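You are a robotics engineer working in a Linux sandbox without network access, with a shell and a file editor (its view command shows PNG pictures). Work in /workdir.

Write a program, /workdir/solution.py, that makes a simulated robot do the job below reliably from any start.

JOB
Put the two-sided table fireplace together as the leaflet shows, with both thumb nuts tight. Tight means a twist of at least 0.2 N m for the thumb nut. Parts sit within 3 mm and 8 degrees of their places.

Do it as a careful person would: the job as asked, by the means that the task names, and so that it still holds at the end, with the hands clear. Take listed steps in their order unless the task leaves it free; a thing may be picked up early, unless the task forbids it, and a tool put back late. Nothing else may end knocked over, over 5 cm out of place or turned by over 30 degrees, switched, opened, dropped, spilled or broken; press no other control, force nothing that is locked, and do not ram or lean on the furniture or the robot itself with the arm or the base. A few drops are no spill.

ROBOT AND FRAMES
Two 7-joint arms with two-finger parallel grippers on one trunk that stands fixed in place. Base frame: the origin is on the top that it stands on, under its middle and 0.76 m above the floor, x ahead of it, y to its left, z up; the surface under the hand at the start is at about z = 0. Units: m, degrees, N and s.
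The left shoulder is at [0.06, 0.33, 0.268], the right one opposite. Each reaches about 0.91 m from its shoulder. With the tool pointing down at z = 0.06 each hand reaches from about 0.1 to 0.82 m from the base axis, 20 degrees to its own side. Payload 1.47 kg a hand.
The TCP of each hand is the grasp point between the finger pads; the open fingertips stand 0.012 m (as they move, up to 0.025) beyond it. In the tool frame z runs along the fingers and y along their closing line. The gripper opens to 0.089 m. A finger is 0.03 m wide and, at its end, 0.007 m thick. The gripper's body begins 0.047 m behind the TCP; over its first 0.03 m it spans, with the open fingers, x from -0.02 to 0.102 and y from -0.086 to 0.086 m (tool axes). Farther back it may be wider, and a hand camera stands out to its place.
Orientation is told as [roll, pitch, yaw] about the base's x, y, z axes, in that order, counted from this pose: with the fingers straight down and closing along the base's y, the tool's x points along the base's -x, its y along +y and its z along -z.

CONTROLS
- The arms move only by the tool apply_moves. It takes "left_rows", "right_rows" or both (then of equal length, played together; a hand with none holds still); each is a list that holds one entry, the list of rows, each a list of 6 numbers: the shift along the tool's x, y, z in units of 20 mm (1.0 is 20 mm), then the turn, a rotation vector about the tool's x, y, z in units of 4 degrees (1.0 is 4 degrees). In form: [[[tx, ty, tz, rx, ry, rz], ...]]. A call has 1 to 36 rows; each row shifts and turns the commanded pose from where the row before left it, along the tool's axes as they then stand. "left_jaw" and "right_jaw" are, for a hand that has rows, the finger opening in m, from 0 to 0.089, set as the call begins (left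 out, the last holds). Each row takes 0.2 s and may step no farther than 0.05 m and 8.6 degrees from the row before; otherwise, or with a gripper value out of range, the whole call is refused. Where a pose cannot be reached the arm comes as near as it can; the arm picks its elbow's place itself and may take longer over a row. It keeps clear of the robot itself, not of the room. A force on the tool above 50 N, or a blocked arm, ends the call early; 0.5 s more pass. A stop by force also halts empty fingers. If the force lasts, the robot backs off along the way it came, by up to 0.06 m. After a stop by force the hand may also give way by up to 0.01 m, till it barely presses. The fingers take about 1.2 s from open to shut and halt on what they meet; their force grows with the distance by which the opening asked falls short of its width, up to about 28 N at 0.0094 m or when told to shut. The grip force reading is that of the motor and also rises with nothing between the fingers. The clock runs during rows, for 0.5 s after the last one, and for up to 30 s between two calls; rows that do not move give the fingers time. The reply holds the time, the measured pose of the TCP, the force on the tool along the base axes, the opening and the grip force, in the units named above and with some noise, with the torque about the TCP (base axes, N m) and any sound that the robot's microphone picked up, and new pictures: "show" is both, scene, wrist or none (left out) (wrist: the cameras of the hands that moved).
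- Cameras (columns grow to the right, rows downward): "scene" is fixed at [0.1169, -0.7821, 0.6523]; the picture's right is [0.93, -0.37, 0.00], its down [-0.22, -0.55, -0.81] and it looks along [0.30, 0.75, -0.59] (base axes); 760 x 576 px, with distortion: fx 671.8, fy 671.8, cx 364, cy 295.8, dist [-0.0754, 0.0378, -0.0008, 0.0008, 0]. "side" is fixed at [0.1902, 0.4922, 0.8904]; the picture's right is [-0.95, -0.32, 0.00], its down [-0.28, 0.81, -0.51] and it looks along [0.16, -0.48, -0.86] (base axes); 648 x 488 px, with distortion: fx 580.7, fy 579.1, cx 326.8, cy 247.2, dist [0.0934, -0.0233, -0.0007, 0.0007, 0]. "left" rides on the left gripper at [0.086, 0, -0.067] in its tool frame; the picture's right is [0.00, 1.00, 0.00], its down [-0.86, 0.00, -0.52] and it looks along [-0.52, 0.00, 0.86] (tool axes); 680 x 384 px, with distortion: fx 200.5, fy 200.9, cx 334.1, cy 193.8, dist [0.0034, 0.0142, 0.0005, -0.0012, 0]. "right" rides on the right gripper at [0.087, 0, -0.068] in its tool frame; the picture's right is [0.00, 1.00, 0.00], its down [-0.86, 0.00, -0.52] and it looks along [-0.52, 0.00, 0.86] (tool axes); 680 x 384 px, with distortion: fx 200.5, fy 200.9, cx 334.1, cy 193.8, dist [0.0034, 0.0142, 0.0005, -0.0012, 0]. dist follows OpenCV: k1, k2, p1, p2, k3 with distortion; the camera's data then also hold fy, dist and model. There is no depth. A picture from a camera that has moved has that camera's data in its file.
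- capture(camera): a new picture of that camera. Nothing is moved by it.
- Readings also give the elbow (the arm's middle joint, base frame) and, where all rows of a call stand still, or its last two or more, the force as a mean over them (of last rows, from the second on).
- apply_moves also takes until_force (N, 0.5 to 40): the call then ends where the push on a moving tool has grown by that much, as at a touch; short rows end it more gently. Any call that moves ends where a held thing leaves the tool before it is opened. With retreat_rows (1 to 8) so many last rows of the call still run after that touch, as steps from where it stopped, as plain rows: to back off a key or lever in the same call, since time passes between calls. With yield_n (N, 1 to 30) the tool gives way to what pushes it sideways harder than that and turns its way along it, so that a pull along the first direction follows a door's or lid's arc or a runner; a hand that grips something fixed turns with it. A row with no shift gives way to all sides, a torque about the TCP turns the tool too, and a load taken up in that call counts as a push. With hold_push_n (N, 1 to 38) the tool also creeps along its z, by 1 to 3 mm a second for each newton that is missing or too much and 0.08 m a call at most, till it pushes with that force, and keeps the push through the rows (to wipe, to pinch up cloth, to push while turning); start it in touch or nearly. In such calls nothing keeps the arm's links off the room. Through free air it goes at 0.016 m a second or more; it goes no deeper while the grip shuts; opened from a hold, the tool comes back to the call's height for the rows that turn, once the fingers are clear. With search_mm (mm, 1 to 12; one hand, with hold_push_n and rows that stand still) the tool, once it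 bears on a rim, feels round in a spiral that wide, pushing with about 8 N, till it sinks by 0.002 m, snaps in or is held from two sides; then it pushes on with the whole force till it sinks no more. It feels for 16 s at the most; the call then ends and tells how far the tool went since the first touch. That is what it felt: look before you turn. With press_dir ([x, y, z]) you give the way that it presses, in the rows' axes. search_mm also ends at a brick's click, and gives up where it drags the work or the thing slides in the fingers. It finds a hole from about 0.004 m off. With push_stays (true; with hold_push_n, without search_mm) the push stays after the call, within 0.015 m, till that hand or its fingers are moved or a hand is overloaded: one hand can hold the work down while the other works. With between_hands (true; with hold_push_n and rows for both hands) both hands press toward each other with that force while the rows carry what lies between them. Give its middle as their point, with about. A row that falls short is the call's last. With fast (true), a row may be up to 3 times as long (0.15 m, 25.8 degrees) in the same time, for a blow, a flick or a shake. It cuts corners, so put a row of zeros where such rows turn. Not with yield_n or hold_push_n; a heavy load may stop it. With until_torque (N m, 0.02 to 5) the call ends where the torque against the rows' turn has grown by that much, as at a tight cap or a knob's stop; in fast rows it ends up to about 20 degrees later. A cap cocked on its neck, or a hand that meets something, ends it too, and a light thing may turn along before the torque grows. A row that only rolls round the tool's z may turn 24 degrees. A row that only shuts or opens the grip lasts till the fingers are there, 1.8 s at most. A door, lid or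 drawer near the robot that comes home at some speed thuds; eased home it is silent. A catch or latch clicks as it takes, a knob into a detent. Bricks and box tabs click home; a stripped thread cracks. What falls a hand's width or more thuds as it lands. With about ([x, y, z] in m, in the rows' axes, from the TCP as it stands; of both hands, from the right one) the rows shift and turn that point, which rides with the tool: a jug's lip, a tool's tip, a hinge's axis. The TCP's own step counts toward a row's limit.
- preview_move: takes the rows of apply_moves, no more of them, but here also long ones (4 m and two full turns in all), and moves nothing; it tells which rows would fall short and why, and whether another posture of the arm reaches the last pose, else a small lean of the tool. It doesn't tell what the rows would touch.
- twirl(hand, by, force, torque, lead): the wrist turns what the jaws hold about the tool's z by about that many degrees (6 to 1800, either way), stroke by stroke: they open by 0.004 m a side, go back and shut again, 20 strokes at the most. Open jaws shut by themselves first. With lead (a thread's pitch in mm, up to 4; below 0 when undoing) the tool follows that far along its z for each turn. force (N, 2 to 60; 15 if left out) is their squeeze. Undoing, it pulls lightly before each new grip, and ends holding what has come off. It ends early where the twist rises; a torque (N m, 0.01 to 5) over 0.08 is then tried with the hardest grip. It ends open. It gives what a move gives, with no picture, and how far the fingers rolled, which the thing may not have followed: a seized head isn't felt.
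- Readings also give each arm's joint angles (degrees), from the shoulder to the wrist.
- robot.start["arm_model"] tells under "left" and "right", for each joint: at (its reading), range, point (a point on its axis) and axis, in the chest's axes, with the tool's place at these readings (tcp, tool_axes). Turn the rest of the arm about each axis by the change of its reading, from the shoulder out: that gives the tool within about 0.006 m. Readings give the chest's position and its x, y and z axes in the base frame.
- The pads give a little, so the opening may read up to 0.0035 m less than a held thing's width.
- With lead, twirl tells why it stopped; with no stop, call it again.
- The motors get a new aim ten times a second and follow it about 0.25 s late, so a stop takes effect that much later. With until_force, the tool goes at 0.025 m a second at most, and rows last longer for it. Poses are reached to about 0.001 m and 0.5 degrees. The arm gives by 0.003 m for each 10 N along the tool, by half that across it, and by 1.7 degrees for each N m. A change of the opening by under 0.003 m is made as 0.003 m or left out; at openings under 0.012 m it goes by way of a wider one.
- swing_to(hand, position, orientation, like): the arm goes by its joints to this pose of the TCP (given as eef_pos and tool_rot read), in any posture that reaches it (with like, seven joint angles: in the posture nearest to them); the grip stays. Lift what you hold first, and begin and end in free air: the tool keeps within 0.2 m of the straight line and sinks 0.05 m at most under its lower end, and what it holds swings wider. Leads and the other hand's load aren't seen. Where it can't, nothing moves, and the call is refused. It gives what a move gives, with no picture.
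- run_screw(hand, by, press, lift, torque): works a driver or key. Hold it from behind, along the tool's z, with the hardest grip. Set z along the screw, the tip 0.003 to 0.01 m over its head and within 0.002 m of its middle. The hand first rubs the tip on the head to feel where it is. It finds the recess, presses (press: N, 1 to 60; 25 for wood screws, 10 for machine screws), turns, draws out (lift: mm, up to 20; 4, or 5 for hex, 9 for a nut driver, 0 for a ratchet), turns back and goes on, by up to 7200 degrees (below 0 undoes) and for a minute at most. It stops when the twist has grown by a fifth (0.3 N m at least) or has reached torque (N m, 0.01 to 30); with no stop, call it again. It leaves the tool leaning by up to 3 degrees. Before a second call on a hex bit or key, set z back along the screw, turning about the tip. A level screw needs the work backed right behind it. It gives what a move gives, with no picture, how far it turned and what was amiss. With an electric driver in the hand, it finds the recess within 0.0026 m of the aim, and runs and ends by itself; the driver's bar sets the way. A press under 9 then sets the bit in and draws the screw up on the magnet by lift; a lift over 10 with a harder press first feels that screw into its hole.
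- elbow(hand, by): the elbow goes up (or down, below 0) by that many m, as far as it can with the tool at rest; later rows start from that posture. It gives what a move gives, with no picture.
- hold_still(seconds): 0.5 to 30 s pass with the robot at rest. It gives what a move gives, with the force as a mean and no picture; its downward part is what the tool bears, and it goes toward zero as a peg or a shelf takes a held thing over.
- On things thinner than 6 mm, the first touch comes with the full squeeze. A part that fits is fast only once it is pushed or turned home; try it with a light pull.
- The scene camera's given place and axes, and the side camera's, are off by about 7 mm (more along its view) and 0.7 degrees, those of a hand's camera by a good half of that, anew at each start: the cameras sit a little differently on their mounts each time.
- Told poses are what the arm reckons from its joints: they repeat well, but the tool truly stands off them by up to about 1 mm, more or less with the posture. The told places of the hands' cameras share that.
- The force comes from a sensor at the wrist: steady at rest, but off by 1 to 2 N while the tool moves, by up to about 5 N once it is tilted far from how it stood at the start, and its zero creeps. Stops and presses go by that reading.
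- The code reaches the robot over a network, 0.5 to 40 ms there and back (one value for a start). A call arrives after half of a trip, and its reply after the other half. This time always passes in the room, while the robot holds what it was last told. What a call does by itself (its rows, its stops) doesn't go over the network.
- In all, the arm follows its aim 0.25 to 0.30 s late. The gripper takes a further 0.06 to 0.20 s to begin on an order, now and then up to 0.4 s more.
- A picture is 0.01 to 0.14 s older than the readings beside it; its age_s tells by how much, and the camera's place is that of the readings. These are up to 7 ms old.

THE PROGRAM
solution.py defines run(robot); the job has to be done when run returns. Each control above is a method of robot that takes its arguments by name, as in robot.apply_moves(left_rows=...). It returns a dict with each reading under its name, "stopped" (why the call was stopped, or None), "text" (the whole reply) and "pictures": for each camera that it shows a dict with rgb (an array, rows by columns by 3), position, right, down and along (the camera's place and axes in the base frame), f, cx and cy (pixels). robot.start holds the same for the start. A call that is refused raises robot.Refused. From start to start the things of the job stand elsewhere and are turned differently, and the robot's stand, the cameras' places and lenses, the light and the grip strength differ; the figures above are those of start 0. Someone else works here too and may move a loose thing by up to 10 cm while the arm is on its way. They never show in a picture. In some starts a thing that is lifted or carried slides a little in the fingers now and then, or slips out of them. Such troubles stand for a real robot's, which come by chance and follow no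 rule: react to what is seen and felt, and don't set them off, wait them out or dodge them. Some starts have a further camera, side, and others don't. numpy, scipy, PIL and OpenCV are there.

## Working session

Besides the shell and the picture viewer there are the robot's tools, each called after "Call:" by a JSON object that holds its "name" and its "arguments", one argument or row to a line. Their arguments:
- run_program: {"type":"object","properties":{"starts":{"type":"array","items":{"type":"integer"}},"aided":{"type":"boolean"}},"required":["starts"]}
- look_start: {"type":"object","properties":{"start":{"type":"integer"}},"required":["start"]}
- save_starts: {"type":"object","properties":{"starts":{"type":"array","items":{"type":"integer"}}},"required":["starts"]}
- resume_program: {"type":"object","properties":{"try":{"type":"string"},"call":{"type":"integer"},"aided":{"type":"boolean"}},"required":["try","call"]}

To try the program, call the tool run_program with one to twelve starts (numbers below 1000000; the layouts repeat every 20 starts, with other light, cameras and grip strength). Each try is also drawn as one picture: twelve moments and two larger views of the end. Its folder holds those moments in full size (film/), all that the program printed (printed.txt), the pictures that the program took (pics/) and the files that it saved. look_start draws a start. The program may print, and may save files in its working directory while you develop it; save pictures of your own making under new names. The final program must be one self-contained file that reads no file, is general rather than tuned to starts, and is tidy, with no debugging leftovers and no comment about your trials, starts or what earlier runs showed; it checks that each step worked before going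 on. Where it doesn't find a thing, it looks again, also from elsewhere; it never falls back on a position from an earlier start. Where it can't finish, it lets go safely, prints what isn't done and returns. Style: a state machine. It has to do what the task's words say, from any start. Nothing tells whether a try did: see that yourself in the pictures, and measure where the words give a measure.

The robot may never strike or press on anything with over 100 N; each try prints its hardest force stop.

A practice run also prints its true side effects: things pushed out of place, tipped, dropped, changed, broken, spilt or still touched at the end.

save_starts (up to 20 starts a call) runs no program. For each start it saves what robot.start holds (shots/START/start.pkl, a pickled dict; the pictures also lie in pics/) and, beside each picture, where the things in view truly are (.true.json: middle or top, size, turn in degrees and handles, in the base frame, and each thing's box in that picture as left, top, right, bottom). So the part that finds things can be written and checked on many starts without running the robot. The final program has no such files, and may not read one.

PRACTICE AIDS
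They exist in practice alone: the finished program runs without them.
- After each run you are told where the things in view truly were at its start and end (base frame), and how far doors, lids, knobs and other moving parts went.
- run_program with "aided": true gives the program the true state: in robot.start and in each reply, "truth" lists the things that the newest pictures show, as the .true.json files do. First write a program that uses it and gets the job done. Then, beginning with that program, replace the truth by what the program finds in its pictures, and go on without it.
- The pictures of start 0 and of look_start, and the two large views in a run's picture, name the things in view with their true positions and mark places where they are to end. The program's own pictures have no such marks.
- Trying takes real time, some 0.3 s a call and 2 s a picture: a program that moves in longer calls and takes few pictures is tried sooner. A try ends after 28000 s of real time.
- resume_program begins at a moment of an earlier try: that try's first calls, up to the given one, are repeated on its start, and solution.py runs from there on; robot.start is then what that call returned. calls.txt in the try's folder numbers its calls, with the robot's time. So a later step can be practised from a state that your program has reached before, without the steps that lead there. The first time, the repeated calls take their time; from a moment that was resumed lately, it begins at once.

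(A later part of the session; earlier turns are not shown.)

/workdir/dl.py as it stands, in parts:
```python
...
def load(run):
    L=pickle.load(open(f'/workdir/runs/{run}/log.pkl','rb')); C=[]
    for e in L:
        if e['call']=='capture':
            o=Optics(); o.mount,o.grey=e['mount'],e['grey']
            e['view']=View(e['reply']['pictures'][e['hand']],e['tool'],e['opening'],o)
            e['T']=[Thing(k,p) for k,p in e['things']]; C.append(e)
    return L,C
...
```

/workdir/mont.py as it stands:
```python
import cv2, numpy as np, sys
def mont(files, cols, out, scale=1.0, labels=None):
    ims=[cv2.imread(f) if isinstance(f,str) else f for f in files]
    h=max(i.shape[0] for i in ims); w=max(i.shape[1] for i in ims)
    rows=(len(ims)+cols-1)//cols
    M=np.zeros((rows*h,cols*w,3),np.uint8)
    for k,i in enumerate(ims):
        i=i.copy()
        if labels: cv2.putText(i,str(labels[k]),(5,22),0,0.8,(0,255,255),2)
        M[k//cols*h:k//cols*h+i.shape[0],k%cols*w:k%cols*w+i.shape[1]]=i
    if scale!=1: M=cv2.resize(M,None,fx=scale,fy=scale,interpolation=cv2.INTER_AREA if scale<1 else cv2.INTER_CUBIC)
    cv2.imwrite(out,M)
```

```bash
cd /workdir && cat src/d_arm.py src/e_plan.py
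```

```text
# ---------------------------------------------------------------------------------------------
# Moving
# ---------------------------------------------------------------------------------------------

FULL_OPEN = 0.089
UPPER_ARM, FOREARM, WRIST_OFFSET, WRIST_DROP = 0.2977, 0.3512, 0.076, 0.2468


class Trouble(Exception):
    """A step did not work as planned."""


def hand_down(x, y, z, yaw):
    return pose((x, y, z), (0, 0, yaw)) @ DOWN


class Arm:
    """One arm with its gripper and camera. The aim is the pose that it was last told to take."""

    def __init__(self, robot, name):
        self.robot, self.name = robot, name
        self.side = 1 if name == "left" else -1
        self.reading = robot.start
        self.aim = self.tool
        self.optics = Optics()
        model = robot.start["arm_model"][name]
        chest = np.eye(4)
        chest[:3, :3], chest[:3, 3] = np.transpose(robot.start["chest axes"]), robot.start["chest position"]
        self.rest, self.limits = np.array(model["at"]), np.array(model["range"])
        self.points = apply(chest, model["point"])
        self.axes = unit(np.array(model["axis"]) @ chest[:3, :3].T)
        self.home = np.eye(4)
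        self.home[:3, :3], self.home[:3, 3] = np.transpose(model["tool_axes"]), model["tcp"]
        self.home = chest @ self.home

    def read(self, key):
        return np.array(self.reading[f"{self.name}_{key}"])

    @property
    def tool(self):
        turned = Rotation.from_euler("xyz", self.read("tool_rot"), degrees=True)
        return pose(self.read("eef_pos"), turned.as_rotvec(degrees=True)) @ DOWN

    @property
    def opening(self):
        return float(self.read("grip_width"))

    @property
    def load(self):
        return np.array([self.read("ft_force"), self.read("moment")])

    def forward(self, joints):
        """The tool's pose, and a point on each joint's axis with that axis."""
        frame, points, axes = np.eye(4), [], []
        for point, axis, angle in zip(self.points, self.axes, joints - self.rest):
            points.append(apply(frame, point))
            axes.append(frame[:3, :3] @ axis)
            frame = frame @ pose(point, axis * angle) @ pose(-point)
        return frame @ self.home, np.array(points), np.array(axes)

    def posture(self, tool):
        """The joints that reach a pose with the elbow straight up and room to spare, or None."""
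        wrist = tool[:3, 3] - WRIST_DROP * tool[:3, 2] - self.points[0]
        out, up = np.hypot(*wrist[:2]) - WRIST_OFFSET, wrist[2]
        stretch = np.hypot(out, up)
        if out < 0.1 or not 0.13 < stretch < UPPER_ARM + FOREARM - 0.015:
            return None
        upper, fore = (np.degrees(np.arctan2(out, up) + sign * np.arccos((a * a + stretch ** 2 - b * b) / (2 * a * stretch)))
                       for sign, a, b in ((-1, UPPER_ARM, FOREARM), (1, FOREARM, UPPER_ARM)))
        bearing = np.degrees(np.arctan2(wrist[1], wrist[0]))
        roll = (self.side * (yaw_of(tool @ DOWN) - bearing)) % 360 - 180
        joints = np.array([-self.side * bearing, upper - 10.2, 0, fore - upper + 23, 0, 167.2 - fore, roll])
        for _ in range(12):
            reached, points, axes = self.forward(joints)
            miss = np.concatenate([tool[:3, 3] - reached[:3, 3], np.radians(rotvec_of(tool @ inv(reached)))])
            if np.abs(miss).max() < 5e-4:
                joints[6] = wrap(joints[6])
                spare = np.minimum(joints - self.limits[:, 0], self.limits[:, 1] - joints)
                return joints if (spare > (5, 5, 5, 2.5, 5, 5, 6)).all() and joints[5] > 8 else None
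            change = np.hstack([np.cross(axes, reached[:3, 3] - points), axes]).T * (np.arange(7) != 2)
            joints = joints + np.clip(np.degrees(np.linalg.lstsq(change, miss, rcond=None)[0]), -20, 20)
        return None

    def reaches(self, tool, height):
        """Whether the hand can take a pose, clear of the other arm's base, and come down to it from a height."""
        if np.linalg.norm(tool[:2, 3] - self.points[0, :2] * (1, -1)) < 0.2:
            return False
        return self.posture(tool) is not None and self.posture(at_height(tool, height)) is not None

    def call(self, control, **arguments):
        try:
            self.reading = getattr(self.robot, control)(**arguments)
        except self.robot.Refused as refusal:
            raise Trouble(f"the {self.name} arm refused a move: {refusal}") from refusal
        return self.reading.get("stopped")

    def arrived(self, stopped):
        if not stopped and distance(self.tool, self.aim) > 0.004:
            self.call("hold_still", seconds=0.5)
        if stopped or distance(self.tool, self.aim) > 0.004:
            self.aim = self.tool
            raise Trouble(f"the {self.name} hand did not get where it was sent ({stopped})")

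    def reckon(self):
        """Count the next move from where the tool is, rather than from where it was sent."""
        self.aim = pose((self.tool - self.aim)[:3, 3]) @ self.aim

    def swing(self, tool):
        """Go through free air by the joints, ending with the elbow up."""
        joints = self.posture(tool)
        if joints is None:
            raise Trouble(f"a pose is out of the {self.name} arm's reach")
        angles = Rotation.from_matrix((tool @ DOWN)[:3, :3]).as_euler("xyz", degrees=True)
        stopped = self.call("swing_to", hand=self.name, position=tool[:3, 3].tolist(), orientation=angles.tolist(),
                            like=joints.tolist())
        self.aim = tool
        self.arrived(stopped)

    def send(self, goals, step=0.04, jaw=None, still=0, **options):
        """Play straight rows through the goals in one call; returns why it stopped early, or None."""
        rows, start = [], self.aim
        for goal in goals:
            way, spin = goal[:3, 3] - start[:3, 3], rotvec_of(inv(start) @ goal)
            count = int(max(1, np.ceil(np.linalg.norm(way) / step), np.ceil(np.linalg.norm(spin) / 8)))
            for i in range(count):
                axes = (start @ pose(rotvec=spin * i / count))[:3, :3]
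                rows.append([*(way @ axes / count / 0.02), *(spin / count / 4)])
            start = goal
        options[f"{self.name}_rows"] = [np.round(rows + [[0] * 6] * still, 6).tolist()]
        if jaw is not None:
            options[f"{self.name}_jaw"] = float(np.clip(jaw, 0, FULL_OPEN))
        stopped = self.call("apply_moves", **options)
        self.aim = start
        return stopped

    def move(self, *goals, **options):
        self.arrived(self.send(goals, **options))

    def feel(self, goal, force, step=0.004):
        """Move in a straight line until something resists; tells whether it did."""
        turning = np.linalg.norm(rotvec_of(inv(self.aim) @ goal)) > 1
        stopped = self.send([goal], max(step, distance(self.aim, goal) / 35), until_force=force)
        if stopped and "as much as was asked" in stopped:
            self.aim = self.tool if turning else goal
            self.reckon()
            return True
        self.arrived(stopped)
        return False

    def ease(self, goal):
        """Move near other things, slowly enough to stop at an unforeseen touch."""
        if self.feel(goal, 4):
            raise Trouble(f"the {self.name} hand met something on its way")

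    def search(self, width):
        """Press on a rim and feel round for the hole."""
        self.send([self.aim], hold_push_n=8, search_mm=1000 * width)
        self.aim = self.tool

    def give_way(self, tare):
        """Shift and turn with the sideways load that has grown since the tare."""
        force, moment = (self.load - tare) * (1, 1, 0)
        spin = np.clip(3 * moment, -1, 1) @ self.aim[:3, :3]
        self.move(pose(np.clip(0.00025 * force, -0.001, 0.001)) @ self.aim @ pose(rotvec=spin))

    def grip(self, opening):
        self.move(self.aim, jaw=opening)

    def rise(self, z, **options):
        if self.aim[2, 3] < z - 0.002:
            self.move(at_height(self.aim, z), **options)

    def travel(self, tool, height):
        """Go up to a safe height, across, and down to a pose."""
        self.rise(height)
        above = at_height(tool, max(height, tool[2, 3]))
        self.swing(above)
        if above[2, 3] > tool[2, 3]:
            self.ease(tool)

    def look(self):
        """A picture taken at rest."""
        self.call("hold_still", seconds=0.5)
        return View(self.robot.capture(camera=self.name)["pictures"][self.name], self.tool, self.opening, self.optics)


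# ---------------------------------------------------------------------------------------------
# The leaflet's steps, and how to take hold of their parts
# ---------------------------------------------------------------------------------------------

Step = namedtuple("Step", "kind final place entry gate")
Grasp = namedtuple("Grasp", "hold take width cost")
Plan = namedtuple("Plan", "arm part grasp opening cost step spin", defaults=(None, 0))
NO_PLAN = Plan(None, None, None, 0, np.inf)
ALONG, ACROSS, ANY = (0, 180), (90, 270), range(0, 360, 20)

# Long parts that go into a slot enter with one corner first; this is their half length.
CORNER_FIRST = {"burner": 0.055, "glass pane": 0.07}


def step(kind, place, entry, gate=None):
    """A part's pose on the plinth, and how far above that it first overlaps and first fits tightly."""
    return Step(kind, True, place, entry - place[2, 3], (gate or entry) - place[2, 3])


def leaflet():
    steps = [step("burner", shift(z=POCKET_FLOOR), PLINTH_TOP)]
    for level, wood in enumerate(("brown log", "white log")):
        steps.append(step(wood, shift(z=POCKET_FLOOR + BURNER_TOP + level * LOG_HEIGHT), POCKET_FLOOR + PIN_TOP))
    for level, stone in enumerate(("sandstone block", "slate block", "sandstone block")):
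        steps += [step(stone, pose((x, 0, PLINTH_TOP + level * BLOCK_HEIGHT), (0, 0, 90)), STUD_TOP, POST_TOP)
                  for x in (POST_X, -POST_X)]
    steps += [step("glass pane", shift(y=y, z=SLOT_FLOOR), PLINTH_TOP) for y in (SLOT_Y, -SLOT_Y)]
    hood = PLINTH_TOP + 3 * BLOCK_HEIGHT
    steps.append(step("hood", shift(z=hood), STUD_TOP))
    return steps + [step("thumb nut", shift(x=x, z=hood + HOOD_PLATE), STUD_TOP) for x in (POST_X, -POST_X)]


def set_down(kind, place):
    """A step that is not in the leaflet: stand a part at a place, a pane in its rack."""
    return Step(kind, False, place, *[RACK_HEIGHT * (kind == "glass pane")] * 2)


def grasps(width, yaws, tips, offset=0.0, tilt=0, roll=0, cost=0):
    """Tool poses in a part's frame, by the fingertips' height and offset and the hand's tilt.

    A roll leans the hand sideways for the taking alone: the squeeze then sets the part square to the pads.
    """
    hand = DOWN @ shift(z=-tip_depth(width))
    spots = [turn(z=yaw) @ pose((offset, 0, tips), (0, tilt, 0)) for yaw in yaws]
    return [Grasp(spot @ hand, spot @ turn(x=roll) @ hand, width, cost) for spot in spots]


def shifted(width, yaws, tips, *offsets):
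    """Further grasps, for a part that stands in a tight spot."""
    return [grasp for offset in offsets for grasp in grasps(width, yaws, tips, offset, cost=7)]


def leaning(width, yaws, tips, *offsets):
    """Grasps that only serve to move a part from where an upright hand cannot get at it."""
    return [grasp for offset, tilt, roll in itertools.product(offsets, (0, 15, -15, -23, -31), (0, 8, -8))
            for grasp in grasps(width, yaws, tips + 0.0001 * abs(tilt), offset, tilt, roll, abs(tilt) / 8 + abs(roll) / 2)]


def astride(width, tips):
    """Grasps by the ends with the hand tilted, to tilt it the other way."""
    return [grasp for tilt in (29, -29, 20, -20) for grasp in grasps(width, ACROSS, tips, 0, tilt, cost=abs(29 - abs(tilt)))]


BLOCK_GRASPS = (grasps(0.04, ALONG, 0.018) + grasps(0.04, ALONG, 0.018, 0.012, cost=1)
                + grasps(0.04, ALONG, 0.014, 0.018, 17, cost=2) + grasps(0.056, ACROSS, 0.018, cost=1)
                + grasps(0.056, ACROSS, 0.018, 0.008, cost=2) + grasps(0.056, ACROSS, 0.014, 0.016, 18, cost=5)
                + shifted(0.04, ALONG, 0.018, -0.012, 0.02, -0.02) + shifted(0.056, ACROSS, 0.018, -0.012))
LOG_GRASPS = (grasps(0.02, ALONG, 0.005, 0.024) + grasps(0.02, ALONG, 0.006, 0.012, 8, cost=1)
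              + grasps(0.02, ALONG, 0.006, -0.016, 6, cost=2) + shifted(0.02, ALONG, 0.005, 0, -0.024, 0.034, -0.034))
GRASPS = {
    "burner": grasps(0.034, ALONG, 0.02, 0.024) + shifted(0.034, ALONG, 0.02, 0, -0.024, 0.036, -0.036),
    "brown log": LOG_GRASPS,
    "white log": LOG_GRASPS + grasps(0.076, ACROSS, 0.005, cost=8),
    "sandstone block": BLOCK_GRASPS,
    "slate block": BLOCK_GRASPS,
    "glass pane": grasps(0.006, ALONG, PANE_HEIGHT - 0.014),
    "hood": grasps(0.036, ACROSS, 0.032) + grasps(0.036, ALONG, 0.032, cost=2),
    "thumb nut": (grasps(0.026, ANY, 0.006) + grasps(0.026, ANY, 0.006, roll=8, cost=2)
                  + grasps(0.026, ANY, 0.006, roll=-8, cost=2)),
}
BLOCK_RELAY_GRASPS = leaning(0.04, ALONG, 0.017, 0) + leaning(0.056, ACROSS, 0.017, 0)
RELAY_GRASPS = {
    "burner": leaning(0.034, ALONG, 0.018, 0, 0.025, -0.025),
    "brown log": leaning(0.02, ALONG, 0.006, 0, 0.025, -0.025),
    "white log": leaning(0.02, ALONG, 0.006, 0, 0.02, -0.02) + leaning(0.076, ACROSS, 0.006, 0),
    "sandstone block": BLOCK_RELAY_GRASPS,
    "slate block": BLOCK_RELAY_GRASPS,
    "hood": leaning(0.036, ALONG + ACROSS, 0.033, 0),
    "thumb nut": leaning(0.026, range(0, 360, 30), 0.006, 0),
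}

# For a part that has fallen over: how far to turn it back, so that it then drops toward upright, and by which grasps.
RIGHTING = {"burner on its side": (52, grasps(0.03, ALONG, 0.021))}
for log in LOGS:
    RIGHTING[f"{log} on its side"] = 30, grasps(0.018, ALONG, 0.009) + shifted(0.018, ALONG, 0.009, 0.02, -0.02)
    RIGHTING[f"{log} on its slant"] = 24, grasps(0.021, ALONG, 0.0075) + shifted(0.021, ALONG, 0.0075, 0.02, -0.02)
for block in BLOCKS:
    RIGHTING[f"{block} on its side"] = 58, astride(0.056, 0.018)
    RIGHTING[f"{block} on its end"] = 58, astride(0.04, 0.03)
RELAY_COST = 8
RELEASE_GAP = 0.008


def clearance(tool, opening, points):
    """The least distance from the hand to some points as it comes straight down to a pose, up to a centimetre."""
    boxes, least = hand_boxes(opening), 0.01
    boxes = np.where((boxes[:, 1, 2] < -0.02)[:, None, None], boxes + np.outer((-0.004, 0.004), Y), boxes)
    bounds = np.array([[boxes[:, 0].min(0), boxes[:, 1].max(0)]])
    for height in np.arange(0, 0.16, 0.03):
        local = apply(inv(shift(z=height) @ tool), points)
        near = local[((local > bounds[0, 0] - least) & (local < bounds[0, 1] + least)).all(1)]
        if len(near):
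            least = min(least, box_gap(near, boxes).min())
    return least


def tightness(gap):
    return np.inf if gap < 0.0005 else 40 * max(0.0, 1 - gap / 0.005) ** 2


def ceiling_of(things):
    """A height that is clear of some things."""
    return max(thing.solid[:, 2].max() for thing in things) + 0.025


def takings(arms, parts, choices, things):
    """Every workable way to take one of the parts, with its cost. The plinth is the first thing."""
    middle, ceiling = things[0].pose[:3, 3], ceiling_of(things)
    for part in parts:
        around = np.vstack([thing.solid for thing in things if thing is not part])
        for arm, grasp in itertools.product(arms, choices):
            tool = part.pose @ grasp.take
            if not arm.reaches(tool, ceiling + grasp.hold[2, 3]):
                continue
            tight, gap = min((tightness(min(clearance(tool, grasp.width + gap, around), gap / 2)), gap)
                             for gap in (0.008, 0.012, 0.016))
            outward = tool[:3, 0] @ unit(tool[:3, 3] - middle)
            across = arm.side * (tool[1, 3] - middle[1]) < 0
            if tight < np.inf:
                yield Plan(arm, part, grasp, grasp.width + gap, grasp.cost + tight + 2 * max(outward, 0) + 3 * across)


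def cheapest(*plans):
    return min(plans, key=lambda plan: plan.cost)


def bring(options, step, target, things):
    """Of some ways to take a part, the one that best brings it to a step's target."""
    everything, ceiling = np.vstack([thing.solid for thing in things]), ceiling_of(things)
    best = NO_PLAN
    for plan in sorted(options, key=lambda option: option.cost):
        arm, part, grasp = plan[:3]
        roll = 0 if part.shape.period else -100
        for spin in range(0, 360, part.shape.period or 40) if plan.cost < best.cost else ():
            tool = target @ turn(z=spin) @ grasp.hold
            if lean_of(tool @ DOWN) < 55 and arm.reaches(tool, ceiling + grasp.hold[2, 3]):
                cost = plan.cost + tightness(clearance(tool, grasp.width + RELEASE_GAP, everything))
                cost += abs(arm.posture(tool)[6] - roll) / 180
                best = cheapest(best, plan._replace(cost=cost, step=step, spin=spin))
    return best


def likeliest(misses, lengthwise):
    """The sideways offset that most likely lets a part in, given where it was stopped and how a bevel pushed it."""
    scale = np.array([lengthwise, 1, 0])
    spots = patch(span(0.005 * lengthwise, 1 + 50 * lengthwise), span(0.005, 51), [0])
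    belief = (1 + (spots ** 2).sum(1) / 0.0013 ** 2) ** -2
    for spot, push in misses:
        away = (spots - spot) * scale
        belief *= 1 - 0.8 * np.exp(-(away ** 2).sum(1) / 0.0006 ** 2)
        belief *= 0.03 + 1 / (1 + np.exp(-np.clip(away @ push / 0.0003, -20, 20)))
    return spots[cv2.GaussianBlur(belief.reshape(-1, 51), (0, 0), 1.5).argmax()]
```

```bash
cd /workdir && sed -n 1,290p src/f_job.py
```

```text
# ---------------------------------------------------------------------------------------------
# The job
# ---------------------------------------------------------------------------------------------

# Where a hand looks from: its camera's place ahead of and to its own side of the plinth, its height and yaw.
PLINTH_VIEWS = ((-0.06, -0.05, 0.21, 10), (0.0, -0.1, 0.3, 90), (0.07, 0.07, 0.21, 180))
LOOKOUTS = (((-0.04, 0.15, 0.26, 90), (0.08, 0.26, 0.26, 180)),
            ((-0.1, 0.0, 0.24, 10), (-0.02, 0.06, 0.24, 170)),
            ((0.0, 0.28, 0.3, 90), (0.0, 0.3, 0.3, 0)))
CAMERA_X = 0.086
CORNER_TILT, CORNER_INSET = 5, 0.004
TIGHTENING_TORQUE = 0.35
MOST_DETOURS = 10


class Job:
    """The state machine. Each state is a method that returns the next one."""

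    def __init__(self, robot):
        self.robot = robot
        self.arms = [Arm(robot, "left"), Arm(robot, "right")]
        self.steps = leaflet()
        self.plinth = None
        self.calibrated, self.parked = set(), set()
        self.loose, self.placed, self.racks = [], [], []
        self.doubted, self.vacated = [], []
        self.plan = self.hold = self.tare = self.pending = None
        self.misses = []
        self.setbacks, self.detours = Counter(), 0

    def run(self):
        state = self.find_plinth
        while state:
            state = self.attempt(state)

    def attempt(self, state):
        try:
            return state()
        except Trouble as trouble:
            print(f"{state.__name__}: {trouble}")
            if state == self.give_up:
                return self.report
            self.detours += 1
            if self.plan:
                self.setbacks.update([self.plan.arm, (self.plan.arm, id(self.plan.grasp))])
            return self.recover if self.detours <= MOST_DETOURS else self.give_up

    # What is known

    @property
    def step(self):
        return self.plan.step

    @property
    def assembly(self):
        return [self.plinth] + self.placed

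    @property
    def scenery(self):
        """The things that may hide others."""
        return self.assembly + self.loose

    @property
    def things(self):
        return self.scenery + self.racks

    @property
    def ceiling(self):
        held = self.plan.part if self.hold is not None else None
        return ceiling_of([thing for thing in self.things if thing is not held])

    def place_of(self, step):
        return self.plinth.pose @ step.place if step.final else step.place

    @property
    def seat(self):
        """Where the part at hand is to end."""
        return self.place_of(self.step) @ turn(z=self.plan.spin)

    @property
    def corner(self):
        """The point of the part at hand that enters first."""
        return -np.sign(self.hold[0, 0]) * CORNER_FIRST.get(self.step.kind, 0) * X

    def poised(self, offset, tilted=False, yaw=0):
        """The tool pose that holds the part with its corner at an offset from its seat."""
        tilt = tilted * CORNER_TILT * np.sign(self.corner[0])
        return self.seat @ pose(self.corner + offset, (0, tilt, yaw)) @ pose(-self.corner) @ self.hold

    def offset(self, tool):
        return apply(inv(self.seat) @ tool @ inv(self.hold), self.corner) - self.corner

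    def missing(self):
        return Counter(step.kind for step in self.steps) - Counter(thing.role for thing in self.placed + self.loose)

    # Planning

    def options(self, parts, choices, things):
        """The ways to take one of the parts; an arm and a grasp cost more after a setback."""
        return [plan._replace(cost=plan.cost + 3 * self.setbacks[plan.arm] + 5 * self.setbacks[plan.arm, id(plan.grasp)])
                for plan in takings(self.arms, parts, choices, things)]

    def plan_direct(self, parts, step, things):
        return bring(self.options(parts, GRASPS[step.kind], things), step, self.place_of(step), things)

    def free_places(self, kind, things):
        """Where a part may be stood: in front of the plinth, or where one like it was taken from."""
        front = self.plinth.pose[:3, 3] * (1, 1, 0) - 0.14 * X
        yaws = range(90, 90 + max(SHAPES[kind].period, 1), 90)
        places = [pose(front + y * Y, (0, 0, yaw)) for y in (0, 0.08, -0.08) for yaw in yaws]
        places += [thing.pose for thing in self.vacated if thing.role == role_of(kind)]
        return (place for place in places if not any(map(Thing(kind, place).crowds, things)))

    def plan_relay(self, parts, things, step=None):
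        """Plan to move one of the parts to a free place; with a step, to one from which it can go on to its seat."""
        kind = parts[0].kind
        options = self.options(parts, GRASPS[kind] + RELAY_GRASPS[kind], things) if kind in RELAY_GRASPS else []
        for place in self.free_places(kind, self.things) if options else ():
            plan = bring(options, set_down(kind, place), place, things)
            later = [thing for thing in things if thing is not plan.part]
            cost = plan.cost + RELAY_COST + (self.plan_direct([Thing(kind, place)], step, later).cost if step else 0)
            if cost < np.inf:
                return plan._replace(cost=cost)
        return NO_PLAN

    def plan_righting(self, parts, things):
        """Plan to set a fallen part down on one edge, past the point from which it drops toward upright."""
        part, best = parts[0], NO_PLAN
        angle, choices = RIGHTING[part.kind]
        options, others = self.options([part], choices, things), [thing for thing in things if thing is not part]
        for place in self.free_places(part.kind, others) if options else ():
            edge = place @ turn(x=-angle)
            edge = shift(z=place[2, 3] - Thing(part.kind, edge).solid[:, 2].min()) @ edge
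            best = cheapest(best, bring(options, set_down(part.kind, edge), edge, others))
        return best

    def plan_step(self, parts, step, things):
        if parts[0].kind in RIGHTING:
            return self.plan_righting(parts, things)
        plan = self.plan_direct(parts, step, things)
        return plan if plan.cost < RELAY_COST + 2 else cheapest(plan, self.plan_relay(parts, things, step))

    def plan_room(self, parts, step, neighbour):
        """Plan to move a part that stands in the way of a step's parts."""
        later = self.plan_step(parts, step, [thing for thing in self.things if thing is not neighbour])
        plan = self.plan_relay([neighbour], self.things)
        return plan._replace(cost=plan.cost + min(later.cost, 100))

    # Getting about and looking

    def park(self, arm):
        """Take a hand up and out to its own side."""
        if arm.name not in self.parked:
            bearing = np.arcsin(np.clip((arm.side * self.plinth.pose[1, 3] + 0.2) / 0.33, 0, 0.8))
            x, y = arm.points[0, :2] + 0.33 * np.array([np.cos(bearing), arm.side * np.sin(bearing)])
            arm.travel(hand_down(x, y, 0.42, 90 * arm.side), self.ceiling + 0.05)
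            self.parked.add(arm.name)

    def use(self, arm):
        self.park(next(other for other in self.arms if other is not arm))
        self.parked.discard(arm.name)

    def tour(self, arm, stations):
        """Pictures from those of the stations that the hand can reach."""
        self.use(arm)
        views = []
        for ahead, aside, z, yaw in stations:
            eye = self.plinth.pose[:2, 3] + (ahead, arm.side * aside)
            tool = hand_down(*eye, max(z, self.ceiling + 0.025), arm.side * yaw) @ shift(x=-CAMERA_X)
            if arm.posture(tool) is not None:
                arm.travel(tool, self.ceiling + 0.025)
                views.append(arm.look())
        return views

    def see_assembly(self, view):
        """Fit the assembly to a picture by its topmost large part; if that is not convincing, see if it has moved."""
        anchor = next((thing for thing in self.placed if thing.kind == "hood"), self.plinth)
        others = [thing for thing in self.scenery if thing is not anchor]
        seen = Thing(anchor.kind, anchor.pose)
        fit(seen, [view], others, LEVEL)
        best, change = support(seen, [view], others)[0], seen.pose @ inv(anchor.pose)
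        for frame in candidates(view, anchor.kind, anchor.pose[2, 3], 3) if best < 0.65 else ():
            seen.pose = frame @ turn(z=180 * (frame[:3, 0] @ anchor.pose[:3, 0] < 0))
            moved = [Thing(t.kind, seen.pose @ inv(anchor.pose) @ t.pose) for t in self.assembly if t is not anchor]
            nudge(seen, view, moved + self.loose, 0.005, swing=2)
            fit(seen, [view], moved + self.loose, LEVEL)
            mark = support(seen, [view], moved + self.loose)[0]
            if mark > max(best + 0.1, 0.55):
                best, change = mark, seen.pose @ inv(anchor.pose)
        if best < 0.25:
            raise Trouble("the assembly is not where it was seen")
        for thing in self.assembly:
            thing.pose = change @ thing.pose

    def see_held(self, view):
        part = self.plan.part
        mark, frame = fit_held(part.kind, view, self.hold)
        if mark < SURE:
            raise Trouble(f"the {part.kind} is not seen in the hand")
        part.pose, self.hold = frame, inv(frame) @ view.tool

    def spot(self, view, thing):
        """The pose at which a picture shows a thing about where it is thought to be, or None."""
        seen, others = Thing(thing.kind, thing.pose), [other for other in self.scenery if other is not thing]
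        nudge(seen, view, others, 0.004)
        fit(seen, [view], others, LEVEL)
        return seen.pose if distance(seen.pose, thing.pose) < 0.007 and support(seen, [view], others)[0] > SURE else None

    def shows(self, views, thing):
        return any(self.spot(view, thing) is not None for view in views)

    # States: finding things

    def find_plinth(self):
        """Find the plinth roughly, in the first pictures or else from above the table."""
        for ahead in (None, 0.3, 0.4, 0.5):
            found = []
            for arm in self.arms:
                if ahead:
                    arm.travel(hand_down(ahead, 0.15 * arm.side, 0.36, 0), 0.3)
                view = arm.look()
                found.append(spot_plinth(view, candidates(view, "plinth", 0, 3)))
            mark, seen = max(found, key=lambda guess: guess[0])
            if mark > 0.55:
                self.plinth = Thing("plinth", upright(seen.pose, 0) @ turn(z=180 * (seen.pose[0, 1] < 0)))
                return self.learn_optics
        raise Trouble("the plinth is not found")

    def learn_optics(self):
        for arm in self.arms:
            if arm.name not in self.calibrated:
                aside = 0.02 * self.detours * np.array([0, -1, 0.5, 0])
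                arm.optics = Optics()
                views = self.tour(arm, PLINTH_VIEWS + aside)
                if len(views) < 2 or not calibrate(views, self.plinth):
                    raise Trouble("the plinth is not seen clearly")
                self.calibrated.add(arm.name)
        return self.survey

    def survey(self):
        """Find the loose parts afresh, from more places as long as some are missing; after a setback, fallen ones too."""
        wanted = Counter(step.kind for step in self.steps[len(self.placed):])
        known, found = list(self.loose), []
        upset = {thing.role for thing in known if thing.kind in RIGHTING} | set(list(wanted)[:self.detours > 0])
        kinds = list(wanted) + [kind for kind in RIGHTING if role_of(kind) in upset]
        for stations in LOOKOUTS:
            for arm in sorted(self.arms, key=lambda arm: arm.name in self.parked):
                views = self.tour(arm, stations)
                for kind in kinds if views else ():
                    hints = [thing.pose for thing in known if thing.kind == kind]
                    found += guesses(kind, views, self.assembly, wanted[role_of(kind)] + 3, hints)
            self.loose = pick_out(found, wanted, self.assembly, self.doubted)
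            if not self.missing():
                break
        self.racks += [Thing("rack", thing.pose) for thing in self.loose if thing.kind == "glass pane"]
        return self.choose

    # States: taking a part

    def choose(self):
        """Plan the leaflet's next step, or else a move that makes it possible."""
        if len(self.placed) == len(self.steps):
            return self.finish
        step, self.plan = self.steps[len(self.placed)], None
        parts = [thing for thing in self.loose if thing.role == step.kind]
        parts = [thing for thing in parts if thing.kind == step.kind] or parts[:1]
        if not parts:
            raise Trouble(f"no {step.kind} is found")
        plan = self.plan_step(parts, step, self.things)
        for thing in self.loose:
            if plan.cost > RELAY_COST + 2 and thing not in parts and any(map(thing.crowds, parts)):
                plan = cheapest(plan, self.plan_room(parts, step, thing))
        if plan.cost == np.inf:
            raise Trouble(f"no way to take the {step.kind} is clear")
        self.plan = plan
        return self.approach

    def approach(self):
        """Look at the part from above and from close by, with the fingers opened for it."""
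        arm, part, grasp, opening = self.plan[:4]
        self.use(arm)
        arm.travel(at_height(part.pose @ grasp.take, self.ceiling + 0.025), self.ceiling + 0.025)
        views = [arm.look()]
        self.confirm(views)
        take = part.pose @ grasp.take
        arm.move(at_height(take, arm.aim[2, 3]), jaw=opening)
        arm.ease(at_height(take, part.solid[:, 2].max() + 0.012 + tip_depth(opening)))
        self.confirm(views + [arm.look()])
        return self.grasp
```

```bash
cd /workdir && sed -n 291,540p src/f_job.py; cat src/g_run.py; cat x_rec.py x_run.py
```

```text
    def confirm(self, views):
        part = self.plan.part
        mark = refind(part, views, self.scenery, RESTING)
        if len(views) > 1 and part.pose[2, 3] < 2 * TRAY_FLOOR:
            floor = TRAY_FLOOR * (part.pose[2, 3] > TRAY_FLOOR / 2)
            fit(part, views, self.scenery, LEVEL, prior=upright(part.pose, floor))
        if mark < 0.35 + 0.1 * len(views) or support(part, views[-1:], self.scenery)[0] < SURE:
            self.doubted.append(part)
            raise Trouble(f"the {part.kind} is not where it was seen")

    def grasp(self):
        arm, part, grasp = self.plan[:3]
        take = part.pose @ grasp.take
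        arm.move(at_height(take, arm.aim[2, 3]))
        if arm.feel(take, 3, 0.003) and arm.tool[2, 3] > take[2, 3] + 0.003:
            raise Trouble(f"the fingers do not get down to the {part.kind}")
        arm.grip(0)
        if abs(arm.opening - grasp.width) > (0.0013 if part.role in LOGS else 0.003):
            self.doubted.append(part)
            raise Trouble(f"the fingers did not close on the {part.kind}")
        self.hold = grasp.hold @ pose((inv(take) @ arm.tool)[:3, 3] * (1, 0, 1))
        self.vacated.insert(0, Thing(part.kind, upright(part.pose)))
        self.misses = []
        return self.carry

    # States: placing it

    def carry(self):
        """Lift the part and bring it to where the camera sees both it and its seat."""
        arm = self.plan.arm
        height = self.ceiling + self.hold[2, 3] + 0.02 * (self.step.kind in RIGHTING)
        if arm.aim[2, 3] < height - 0.02:
            arm.move(shift(z=0.02) @ arm.aim, step=0.005)
        above = at_height(self.seat @ self.hold, height)
        sights = [pose(-back * unit(above[:3, 0] * (1, 1, 0))) @ above for back in (0.06, 0.04, 0.02)]
        arm.travel(next((sight for sight in sights if arm.posture(sight) is not None), above), height)
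        return self.align

    def align(self):
        """Measure the part in the hand and its seat, from aside and again just above the entry."""
        arm, step = self.plan.arm, self.step
        views = [arm.look()]
        self.see_held(views[0])
        if step.final:
            self.see_assembly(views[0])
            fit(self.plinth, views, self.scenery, LEVEL)
        around = np.vstack([thing.solid for thing in self.things if thing is not self.plan.part])
        if step.final and clearance(self.poised(0), arm.opening, around) < -0.002:
            raise Trouble(f"the {step.kind} sits badly in the hand")
        arm.move(at_height(self.poised(0), arm.aim[2, 3]), step=0.02)
        arm.ease(self.poised((step.entry + 0.01) * Z))
        views.append(arm.look())
        self.see_held(views[1])
        if step.final:
            fit(self.plinth, views, self.scenery, LEVEL)
        self.tare = arm.load
        if not step.gate:
            return self.lower
        return self.start_thread if step.kind == "thumb nut" else self.enter

    def enter(self):
        """Dab at the likeliest spots until the part slips in."""
        arm, step, back = self.plan.arm, self.step, inv(self.seat)
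        inset = -CORNER_INSET * np.sign(self.corner)
        level, margin = step.gate, 0.006
        arm.move(self.poised(inset + (step.entry + 0.01) * Z, True))
        if step.entry > step.gate:
            arm.ease(self.poised((level + margin) * Z))
        for _ in range(12):
            spot = inset + likeliest([(apply(back, at), back[:3, :3] @ push) for at, push in self.misses], not inset.any())
            above = self.poised(spot + (level + margin) * Z, True)
            arm.reckon()
            arm.move(at_height(arm.aim, above[2, 3]), above)
            tare = arm.load
            if not arm.feel(self.poised(spot + (level - 0.005) * Z, True), 1.5, 0.0006):
                return self.level_off if inset.any() else self.lower
            touch = self.offset(arm.tool)
            arm.move(shift(z=-0.001) @ arm.aim, still=2)
            self.misses.append((apply(self.seat, touch), (arm.load - tare)[0]))
            level, margin = max(touch[2], step.gate - 0.002), 0.002
        raise Trouble(f"the {step.kind} does not go in")

    def level_off(self):
        """With one corner in the slot, slide to the slot's end and let the other corner down."""
        arm = self.plan.arm
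        along = np.sign(self.corner)
        for force in (1, 1.5, 2.5, 3.5):
            arm.feel(self.poised(self.offset(arm.aim) + 0.01 * along, True), force, 0.0005)
            corner = self.offset(arm.aim)
            arm.feel(self.poised(corner - 0.0003 * along - 0.002 * Z), 3, 0.001)
            far_corner = apply(inv(self.seat) @ arm.tool @ inv(self.hold), -self.corner)
            if far_corner[2] < self.step.gate - 0.004:
                arm.move(self.poised(self.offset(arm.aim) - 0.0002 * along))
                return self.lower
            arm.move(self.poised(corner, True))
            arm.give_way(self.tare)
        raise Trouble(f"the {self.step.kind} does not go in at both ends")

    def lower(self):
        """Take the part down until it rests on its seat, giving way where it binds."""
        arm = self.plan.arm
        seat, stops = self.poised(0)[2, 3], [np.inf] * 5
        while len(stops) < 25:
            force = min(1.5 * len(stops) - 4.5, 10)
            near = arm.aim[2, 3] < seat + 0.006
            if near or not arm.feel(at_height(arm.aim, seat + 0.004), force, 0.003):
                if not arm.feel(at_height(arm.aim, seat - 0.009), force, 0.001):
                    raise Trouble(f"the {self.step.kind} meets no seat")
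            short = arm.tool[2, 3] - seat
            if short < 0.0015 or stops[-2] - 0.0005 < short < 0.005:
                return self.release
            if short > stops[-5] - 0.001:
                break
            stops.append(short)
            arm.give_way(self.tare)
        raise Trouble(f"the {self.step.kind} binds on its way down")

    def start_thread(self):
        """Press the nut onto its stud, feeling round if need be, until a light pull shows that the thread has taken."""
        arm = self.plan.arm
        for width in (0, 0.004, 0.007):
            arm.reckon()
            arm.move(at_height(self.poised(0), arm.aim[2, 3]))
            if not arm.feel(self.poised((self.step.gate - 0.005) * Z), 2 if width else 6, 0.0006):
                break
            if width:
                arm.search(width)
            if arm.feel(shift(z=0.006) @ arm.aim, 5, 0.0005):
                return self.release
        raise Trouble("the thumb nut does not take the thread")

    def release(self):
        arm, part, grasp = self.plan[:3]
        part.pose, self.hold, self.pending = self.seat, None, self.verify
        if self.step.final:
            self.loose.remove(part)
            self.placed.append(part)
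            if part.kind == "glass pane":
                return self.steady
            if part.kind == "thumb nut":
                self.pending = self.tighten
        arm.grip(grasp.width + RELEASE_GAP)
        return self.pending

    def steady(self):
        """Let a pane go by degrees; as long as it tips in its slot, stand it up again."""
        arm, part, grasp = self.plan[:3]
        tool = at_height(part.pose @ grasp.hold, arm.aim[2, 3])
        for again in range(12):
            if again:
                arm.move(tool)
                arm.grip(0)
                arm.move(shift(z=0.003) @ tool)
                arm.feel(shift(z=-0.005) @ tool, 3, 0.001)
            for gap in (0.003, 0.02):
                arm.move(arm.aim, jaw=grasp.width + gap, still=10)
            seen = self.spot(arm.look(), part)
            if seen is not None and abs((inv(part.pose) @ seen)[1, 3]) < 0.002:
                break
        return self.verify

    def tighten(self):
        """Run the nut down its stud and tighten it."""
        arm, nut = self.plan.arm, self.plan.part
        for _ in range(6):
            grip = at_height(upright(arm.aim @ DOWN), 0) @ DOWN
            grip[:3, 3] = nut.pose[:3, 3] + (self.plan.grasp.hold[2, 3] + 0.003) * Z
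            arm.move(at_height(grip, arm.aim[2, 3]))
            arm.ease(grip)
            stopped = arm.call("twirl", hand=arm.name, by=1800, force=20, torque=TIGHTENING_TORQUE,
                               lead=1000 * THREAD_PITCH)
            arm.aim = arm.tool
            if stopped and "torque asked" in stopped:
                self.pending = self.verify
                return self.verify
        raise Trouble("the thumb nut does not get tight")

    def verify(self):
        """Draw the hand back and see that the part is at its place."""
        arm, part = self.plan.arm, self.plan.part
        if arm.aim[2, 3] < self.ceiling + 0.02:
            arm.ease(shift(z=0.03) @ arm.aim if self.step.final else arm.aim @ shift(z=-0.04))
        arm.rise(self.ceiling + 0.025)
        if not self.step.final:
            self.pending, self.detours, part.pose = None, self.detours + 1, upright(part.pose)
            if self.detours > MOST_DETOURS:
                return self.give_up
            return self.survey if part.kind in RIGHTING else self.choose
        seen = self.shows([arm.look()], part) or self.shows(self.tour(arm, PLINTH_VIEWS), part)
        self.pending = None
        if not seen:
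            self.placed.remove(part)
            raise Trouble(f"the {part.kind} is not seen at its place")
        self.setbacks, self.detours, self.doubted = Counter(), 0, []
        return self.choose

    # States: setbacks and the end

    def recover(self):
        """Get the hand clear, then go on from what is still certain."""
        if len(self.calibrated) < len(self.arms):
            return self.find_plinth
        if not self.plan:
            return self.survey
        arm, part, grasp = self.plan[:3]
        if self.hold is not None and arm.opening < grasp.width - 0.004:
            self.hold = None
        if self.hold is None:
            arm.grip(min(arm.opening, grasp.width) + RELEASE_GAP)
        height = self.ceiling + (0.025 if self.hold is None else self.hold[2, 3])
        if arm.aim[2, 3] < height - 0.002 and arm.feel(at_height(arm.aim, height), 12):
            if self.hold is not None and part.kind == "thumb nut" and np.linalg.norm(self.offset(arm.tool)) < 0.015:
                return self.release
            arm.give_way(np.zeros((2, 3)) if self.tare is None else self.tare)
            raise Trouble("the hand is caught")
        if self.hold is None:
            return self.pending or self.survey
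        if self.setbacks[arm, id(grasp)] % 3 == 0 and self.step.final:
            self.put_back()
        return self.carry

    def put_back(self):
        self.plan = self.plan._replace(step=set_down(self.plan.part.kind, self.vacated[0].pose), spin=0)
        self.misses = []

    def give_up(self):
        """Stand a part that is still in the hand on whatever lies under it, and get the hands clear."""
        if self.hold is not None:
            arm = self.plan.arm
            self.put_back()
            self.carry()
            arm.move(at_height(self.poised(0), arm.aim[2, 3]))
            arm.feel(self.poised(-0.01 * Z), 3)
            self.release()
        return self.finish if self.plinth else self.report

    def finish(self):
        for arm in self.arms:
            self.park(arm)
        return self.report

    def report(self):
        left = [f"place the {step.kind}" for step in self.steps[len(self.placed):]]
        left = ["tighten the thumb nut"] * (self.pending == self.tighten) + left
        print("Not done: " + ", ".join(left) if left else "The fireplace is put together and both nuts are tight.")


def run(robot):
    Job(robot).run()
# ---- dev recorder
import pickle, time, traceback
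class Rec:
    def __init__(s,robot): s.r=robot; s.start=robot.start; s.Refused=robot.Refused; s.log=[]; s.job=None; s.state=''; s.n=0
    def note(s,*a): s.log.append(dict(n=s.n,call='note',state=s.state,step=len(s.job.placed),note=a))
    def __getattr__(s,name):
        def call(**a):
            r=getattr(s.r,name)(**a); s.n+=1; j=s.job
            e=dict(n=s.n,call=name,args=a,state=s.state,step=len(j.placed),reply={k:v for k,v in r.items() if k not in('arm_model','text')})
            if j.hold is not None and j.plan:
                try: e['off']=j.offset(tool_now(r,j.plan.arm.name))
                except Exception: pass
            if name=='capture':
                arm=[x for x in j.arms if x.name==a['camera']][0]
                e.update(hand=arm.name,tool=arm.tool,opening=arm.opening,mount=arm.optics.mount,grey=arm.optics.grey,hold=j.hold,part=j.plan and j.plan.part.kind,things=[(t.kind,t.pose) for t in j.scenery if t],grasp=j.plan and j.plan.grasp.hold)
            s.log.append(e); return r
        return call
def tool_now(r,h): return pose(r[h+'_eef_pos'],Rotation.from_euler('xyz',r[h+'_tool_rot'],degrees=True).as_rotvec(degrees=True))@DOWN
def mm(T): return np.round(T[:3,3]*1000,1).tolist()+np.round(rotvec_of(T),1).tolist()
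def snapshot(j):
    d={k:v for k,v in j.__dict__.items() if k not in('robot','arms','steps','plan','step','setbacks','pending')}
    def enc(v):
        if isinstance(v,Thing): return ('T',v.kind,v.pose)
        if isinstance(v,list): return [enc(x) for x in v]
        if isinstance(v,set): return set(v)
        return v
    return dict(d={k:enc(v) for k,v in d.items()},arms=[(a.optics.mount,a.optics.grey,a.aim) for a in j.arms])
def restore(j,path,n):
    S=pickle.load(open(path,'rb'))[n]
    def dec(v):
        if isinstance(v,tuple) and len(v)==3 and isinstance(v[0],str) and v[0]=='T': return Thing(v[1],v[2])
        if isinstance(v,list): return [dec(x) for x in v]
        return v
    for k,v in S['d'].items(): setattr(j,k,dec(v))
    j.vacated=[v if isinstance(v,Thing) else Thing('rack',v) for v in j.vacated]
    j.calibrated={'left','right'}
    for a,(m,g,aim) in zip(j.arms,S['arms']): a.optics.mount,a.optics.grey,a.aim=m,g,aim
def drive(robot,cls,resume=None):
    rec=Rec(robot); snaps={}
    if resume:
        rec.start=dict(pickle.load(open('/workdir/shots/0/start.pkl','rb')),**robot.start) if 'arm_model' not in robot.start else robot.start
    j=cls(rec); rec.job=j; state=j.find_plinth
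    if resume: restore(j,f'/workdir/runs/{resume[0]}/snaps.pkl',resume[1]); state=j.choose; rec.n=resume[1]
    try:
        while state:
            rec.state=state.__name__
            if rec.state=='choose': snaps[rec.n]=snapshot(j)
            if rec.state=='recover': print(f'  [{rec.n}] step {len(j.placed)}')
            rec.note('state',rec.state,j.plan and (j.plan.arm.name,j.plan.part.kind,j.plan.grasp.hold),j.hold,time.process_time())
            state=j.attempt(state)
    except Exception: print(traceback.format_exc()[-700:])
    pickle.dump(rec.log,open('log.pkl','wb')); pickle.dump(snaps,open('snaps.pkl','wb'))
def run(robot): drive(robot,Job)
```

```bash
cd /workdir && cat t42.py dl.py ed.py lg.py; ls runs | tail -30; python3 - <<'E'
import json,glob
d=json.load(open(glob.glob('/workdir/shots/3/pics/*scene*.true.json')[0]))
print(type(d), d.keys() if isinstance(d,dict) else len(d))
print(json.dumps(d)[:1500])
E
```

```text
# survey replay with fallen kinds: t42.py run first last role -> best merits
exec(open('dl.py').read())
L,C=load(sys.argv[1]); a,b,role=int(sys.argv[2]),int(sys.argv[3]),sys.argv[4]
S=[e for e in C if a<=e['n']<=b and e['state']=='survey']; groups=[S[i:i+2] for i in range(0,len(S),2)]; ims=[]
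for g in groups:
    views=[e['view'] for e in g]; A=g[0]['T'][:1+g[0]['step']]; R=[]
    for k in SHAPES:
        if role_of(k)==role:
            F=guesses(k,views,A,5,[]); M=sorted([(merit(t,views,A),support(t,views,A)[0],i) for i,(t,_) in enumerate(F)])[::-1][:int(sys.argv[5]) if len(sys.argv)>5 else 1]
            for m,s,i in M:
                if m>.35: print(g[0]['n'],g[0]['hand'][0],k[len(role):].ljust(14),round(m,2),round(s,2),show(F[i][0].pose)[:3],show(F[i][0].pose)[5]); R.append((m,F[i][0]))
    if R: t=max(R,key=lambda r:r[0])[1]; ims+=[draw(v,[t],4,A,crop=400,gain=1.2) for v in views]
if ims: cv2.imwrite('v/m.png',np.hstack(ims[:4]))
"""dev: load src + overlay helpers"""
import glob,pickle,time,json,sys
for _f in sorted(glob.glob('/workdir/src/[a-w]_*.py')): exec(compile(open(_f).read(),_f,'exec'))
from mont import mont
np.set_printoptions(precision=2,suppress=True,linewidth=200)
def tool_of(r,h):
    T=np.eye(4);T[:3,:3]=Rotation.from_euler('xyz',r[h+'_tool_rot'],degrees=True).as_matrix();T=T@DOWN;T[:3,3]=r[h+'_eef_pos'];return T
def view_of(r,h,mount): return View(r['pictures'][h],tool_of(r,h),r[h+'_grip_width'],mount)
def draw(view,things,k=2,others=None,crop=None,gain=1.0):
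    im=cv2.resize(np.clip(view.rgb[:,:,::-1]*gain,0,255).astype('u1'),None,fx=k,fy=k,interpolation=cv2.INTER_CUBIC);px=[]
    for t in things:
        m=view.match(t,things if others is None else others,1.5);ok=m.found*np.exp(-(view.misses(t,m)/1.2)**2)
        for u,o in zip(view.project(apply(t.pose,m.point)),ok):
            px.append(u);cv2.circle(im,tuple(int(x) for x in np.round(((u+.5)*k-.5)*8)),8,(0,255,0) if o>.4 else (0,0,255),-1,cv2.LINE_AA,3)
    if crop and px:
        c=np.clip(((np.min(px,0)+np.max(px,0))/2*k).astype(int),crop//2,np.array(im.shape[1::-1])-crop//2);im=im[c[1]-crop//2:c[1]+crop//2,c[0]-crop//2:c[0]+crop//2]
    return im
def show(T): return np.round(T[:3,3]*1000,1).tolist()+np.round(Rotation.from_matrix(T[:3,:3]).as_euler('xyz',degrees=True),2).tolist()
NAMES={'fireplace plinth':'plinth','fireplace hood':'hood'}
def true_things(T):
    out=[]
    for t in T:
        k=NAMES.get(t['name'],t['name'])
        if k in SHAPES: out.append(Thing(k,pose((*t['centre'][:2],t['foot_top_z'][0]),(0,0,t['yaw']+90*('block' in k)))))
    return out
def load(run):
    L=pickle.load(open(f'/workdir/runs/{run}/log.pkl','rb')); C=[]
    for e in L:
        if e['call']=='capture':
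            o=Optics(); o.mount,o.grey=e['mount'],e['grey']
            e['view']=View(e['reply']['pictures'][e['hand']],e['tool'],e['opening'],o)
            e['T']=[Thing(k,p) for k,p in e['things']]; C.append(e)
    return L,C
def zoom(view,things,others,box,k=4,gain=1.3):
    im=draw(view,things,k,others,None,gain); return im[box[1]*k:box[3]*k,box[0]*k:box[2]*k]
def sub(f,a,b):
    f='/workdir/src/'+f+'.py' if '/' not in f else f
    s=open(f).read(); assert s.count(a)==1,(f,s.count(a),a); open(f,'w').write(s.replace(a,b))
def between(f,a,b,new):
    f='/workdir/src/'+f+'.py'; s=open(f).read(); i=s.index(a); j=s.index(b,i); open(f,'w').write(s[:i]+new+s[j:])
# compact log listing: lg.py run from to
import pickle,sys,numpy as np
np.set_printoptions(precision=1,suppress=True,linewidth=200)
L=pickle.load(open(f'runs/{sys.argv[1]}/log.pkl','rb')); a,b=int(sys.argv[2]),int(sys.argv[3])
for e in L:
    if not a<=e['n']<=b: continue
    if e['call']=='note':
        if e['note'][0]!='state': print('   note',e['note'])
        continue
    A,r=e['args'],e['reply']; h=A.get('hand') or A.get('camera') or ('left' if 'left_rows' in A else 'right')
    if e['call']=='capture': print(e['n'],e['state'][:7],'capture',h[0]); continue
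    rows=np.array(A[h+'_rows'][0]) if h+'_rows' in A else None
    print(e['n'],e['state'][:7],e['call'][:5],h[0],'' if rows is None else f'{len(rows)}r {rows[:,:3].sum(0)*20}',f"uf{A['until_force']}" if 'until_force' in A else '',np.array(r[h+'_eef_pos'])*1e3,np.array(r[h+'_tool_rot']),'F',np.array(r[h+'_ft_force']),'w',round(r[h+'_grip_width']*1e3,1),e['off']*1e3 if 'off' in e else '',(r['stopped'] or '').split(': ')[-1][:30])
012_start0
013_start11
013_start12
013_start3
013_start5
014_start12
014_start2
014_start4
014_start6
014_start7
014_start8
015_start4
016_start1
016_start2
016_start20
016_start8
017_start13
017_start14
017_start15
017_start2
017_start9
018_start13
019_start13
019_start16
019_start18
019_start19
019_start24
019_start27
020_start18
021_start13
<class 'dict'> dict_keys(['time_s', 'things'])
{"time_s": 0.0, "things": [{"name": "burner", "centre": [0.458, 0.183, 0.035], "size": [0.11, 0.034, 0.06], "yaw": -88.0, "tilt": 0, "foot_top_z": [0.005, 0.065], "box": [346, 208, 378, 251]}, {"name": "brown log", "centre": [0.516, 0.183, 0.014], "size": [0.1, 0.02, 0.018], "yaw": -92.0, "tilt": 0, "foot_top_z": [0.005, 0.023], "box": [380, 208, 401, 245]}, {"name": "white log", "centre": [0.295, -0.27, 0.014], "size": [0.076, 0.02, 0.018], "yaw": 0.0, "tilt": 0, "foot_top_z": [0.005, 0.023], "box": [306, 420, 362, 447]}, {"name": "sandstone block", "centre": [0.26, 0.231, 0.023], "size": [0.04, 0.056, 0.036], "yaw": -2.0, "tilt": 0, "foot_top_z": [0.005, 0.041], "box": [246, 213, 271, 247]}, {"name": "sandstone block", "centre": [0.4, 0.135, 0.023], "size": [0.04, 0.056, 0.036], "yaw": -1.0, "tilt": 0, "foot_top_z": [0.005, 0.041], "box": [325, 229, 352, 265]}, {"name": "slate block", "centre": [0.26, 0.135, 0.023], "size": [0.04, 0.056, 0.036], "yaw": 0.0, "tilt":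 0, "foot_top_z": [0.005, 0.041], "box": [252, 241, 279, 278]}, {"name": "slate block", "centre": [0.33, 0.231, 0.023], "size": [0.04, 0.056, 0.036], "yaw": 1.0, "tilt": 0, "foot_top_z": [0.005, 0.041], "box": [280, 208, 306, 240]}, {"name": "sandstone block", "centre": [0.4, 0.231, 0.023], "size": [0.04, 0.056, 0.036], "yaw": 2.0, "tilt": 0, "foot_top_z": [0.005, 0.041], "box": [314, 202, 341, 235]}, {"name": "sandstone block", "centre": [0.329, 0.115, 0.023], "size": [0.04, 0.056, 0.036], "yaw": -41.0, "tilt": 0
```

```bash
cd /workdir && python3 - <<'E'
import json,glob
for s in (0,3,7):
    names={}
    for f in glob.glob(f'/workdir/shots/{s}/pics/*.true.json'):
        for t in json.load(open(f))['things']: names.setdefault(t['name'],(f.split('/')[-1][:9],t['centre'],t['size'],t['yaw'],t['box']))
    print(s,[(k,v) for k,v in names.items() if 'leaf' in k], list(names))
E
ls v | head -80 | tr '\n' ' '; grep -l -i leaflet t*.py o*.py
```

```text
V.pkl a.png a.txt b.png b.txt c.png cams.pkl cams2.pkl ins.pkl m.png mounts.pkl o1.txt o2.txt opt007.pkl plinths.pkl s1.png s10.png s11.png s12.png s17.png s5.png src_before_fallen t11.py
t35.py
t36.pyTraceback (most recent call last):
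  File "<stdin>", line 5, in <module>
KeyError: 'size'
```

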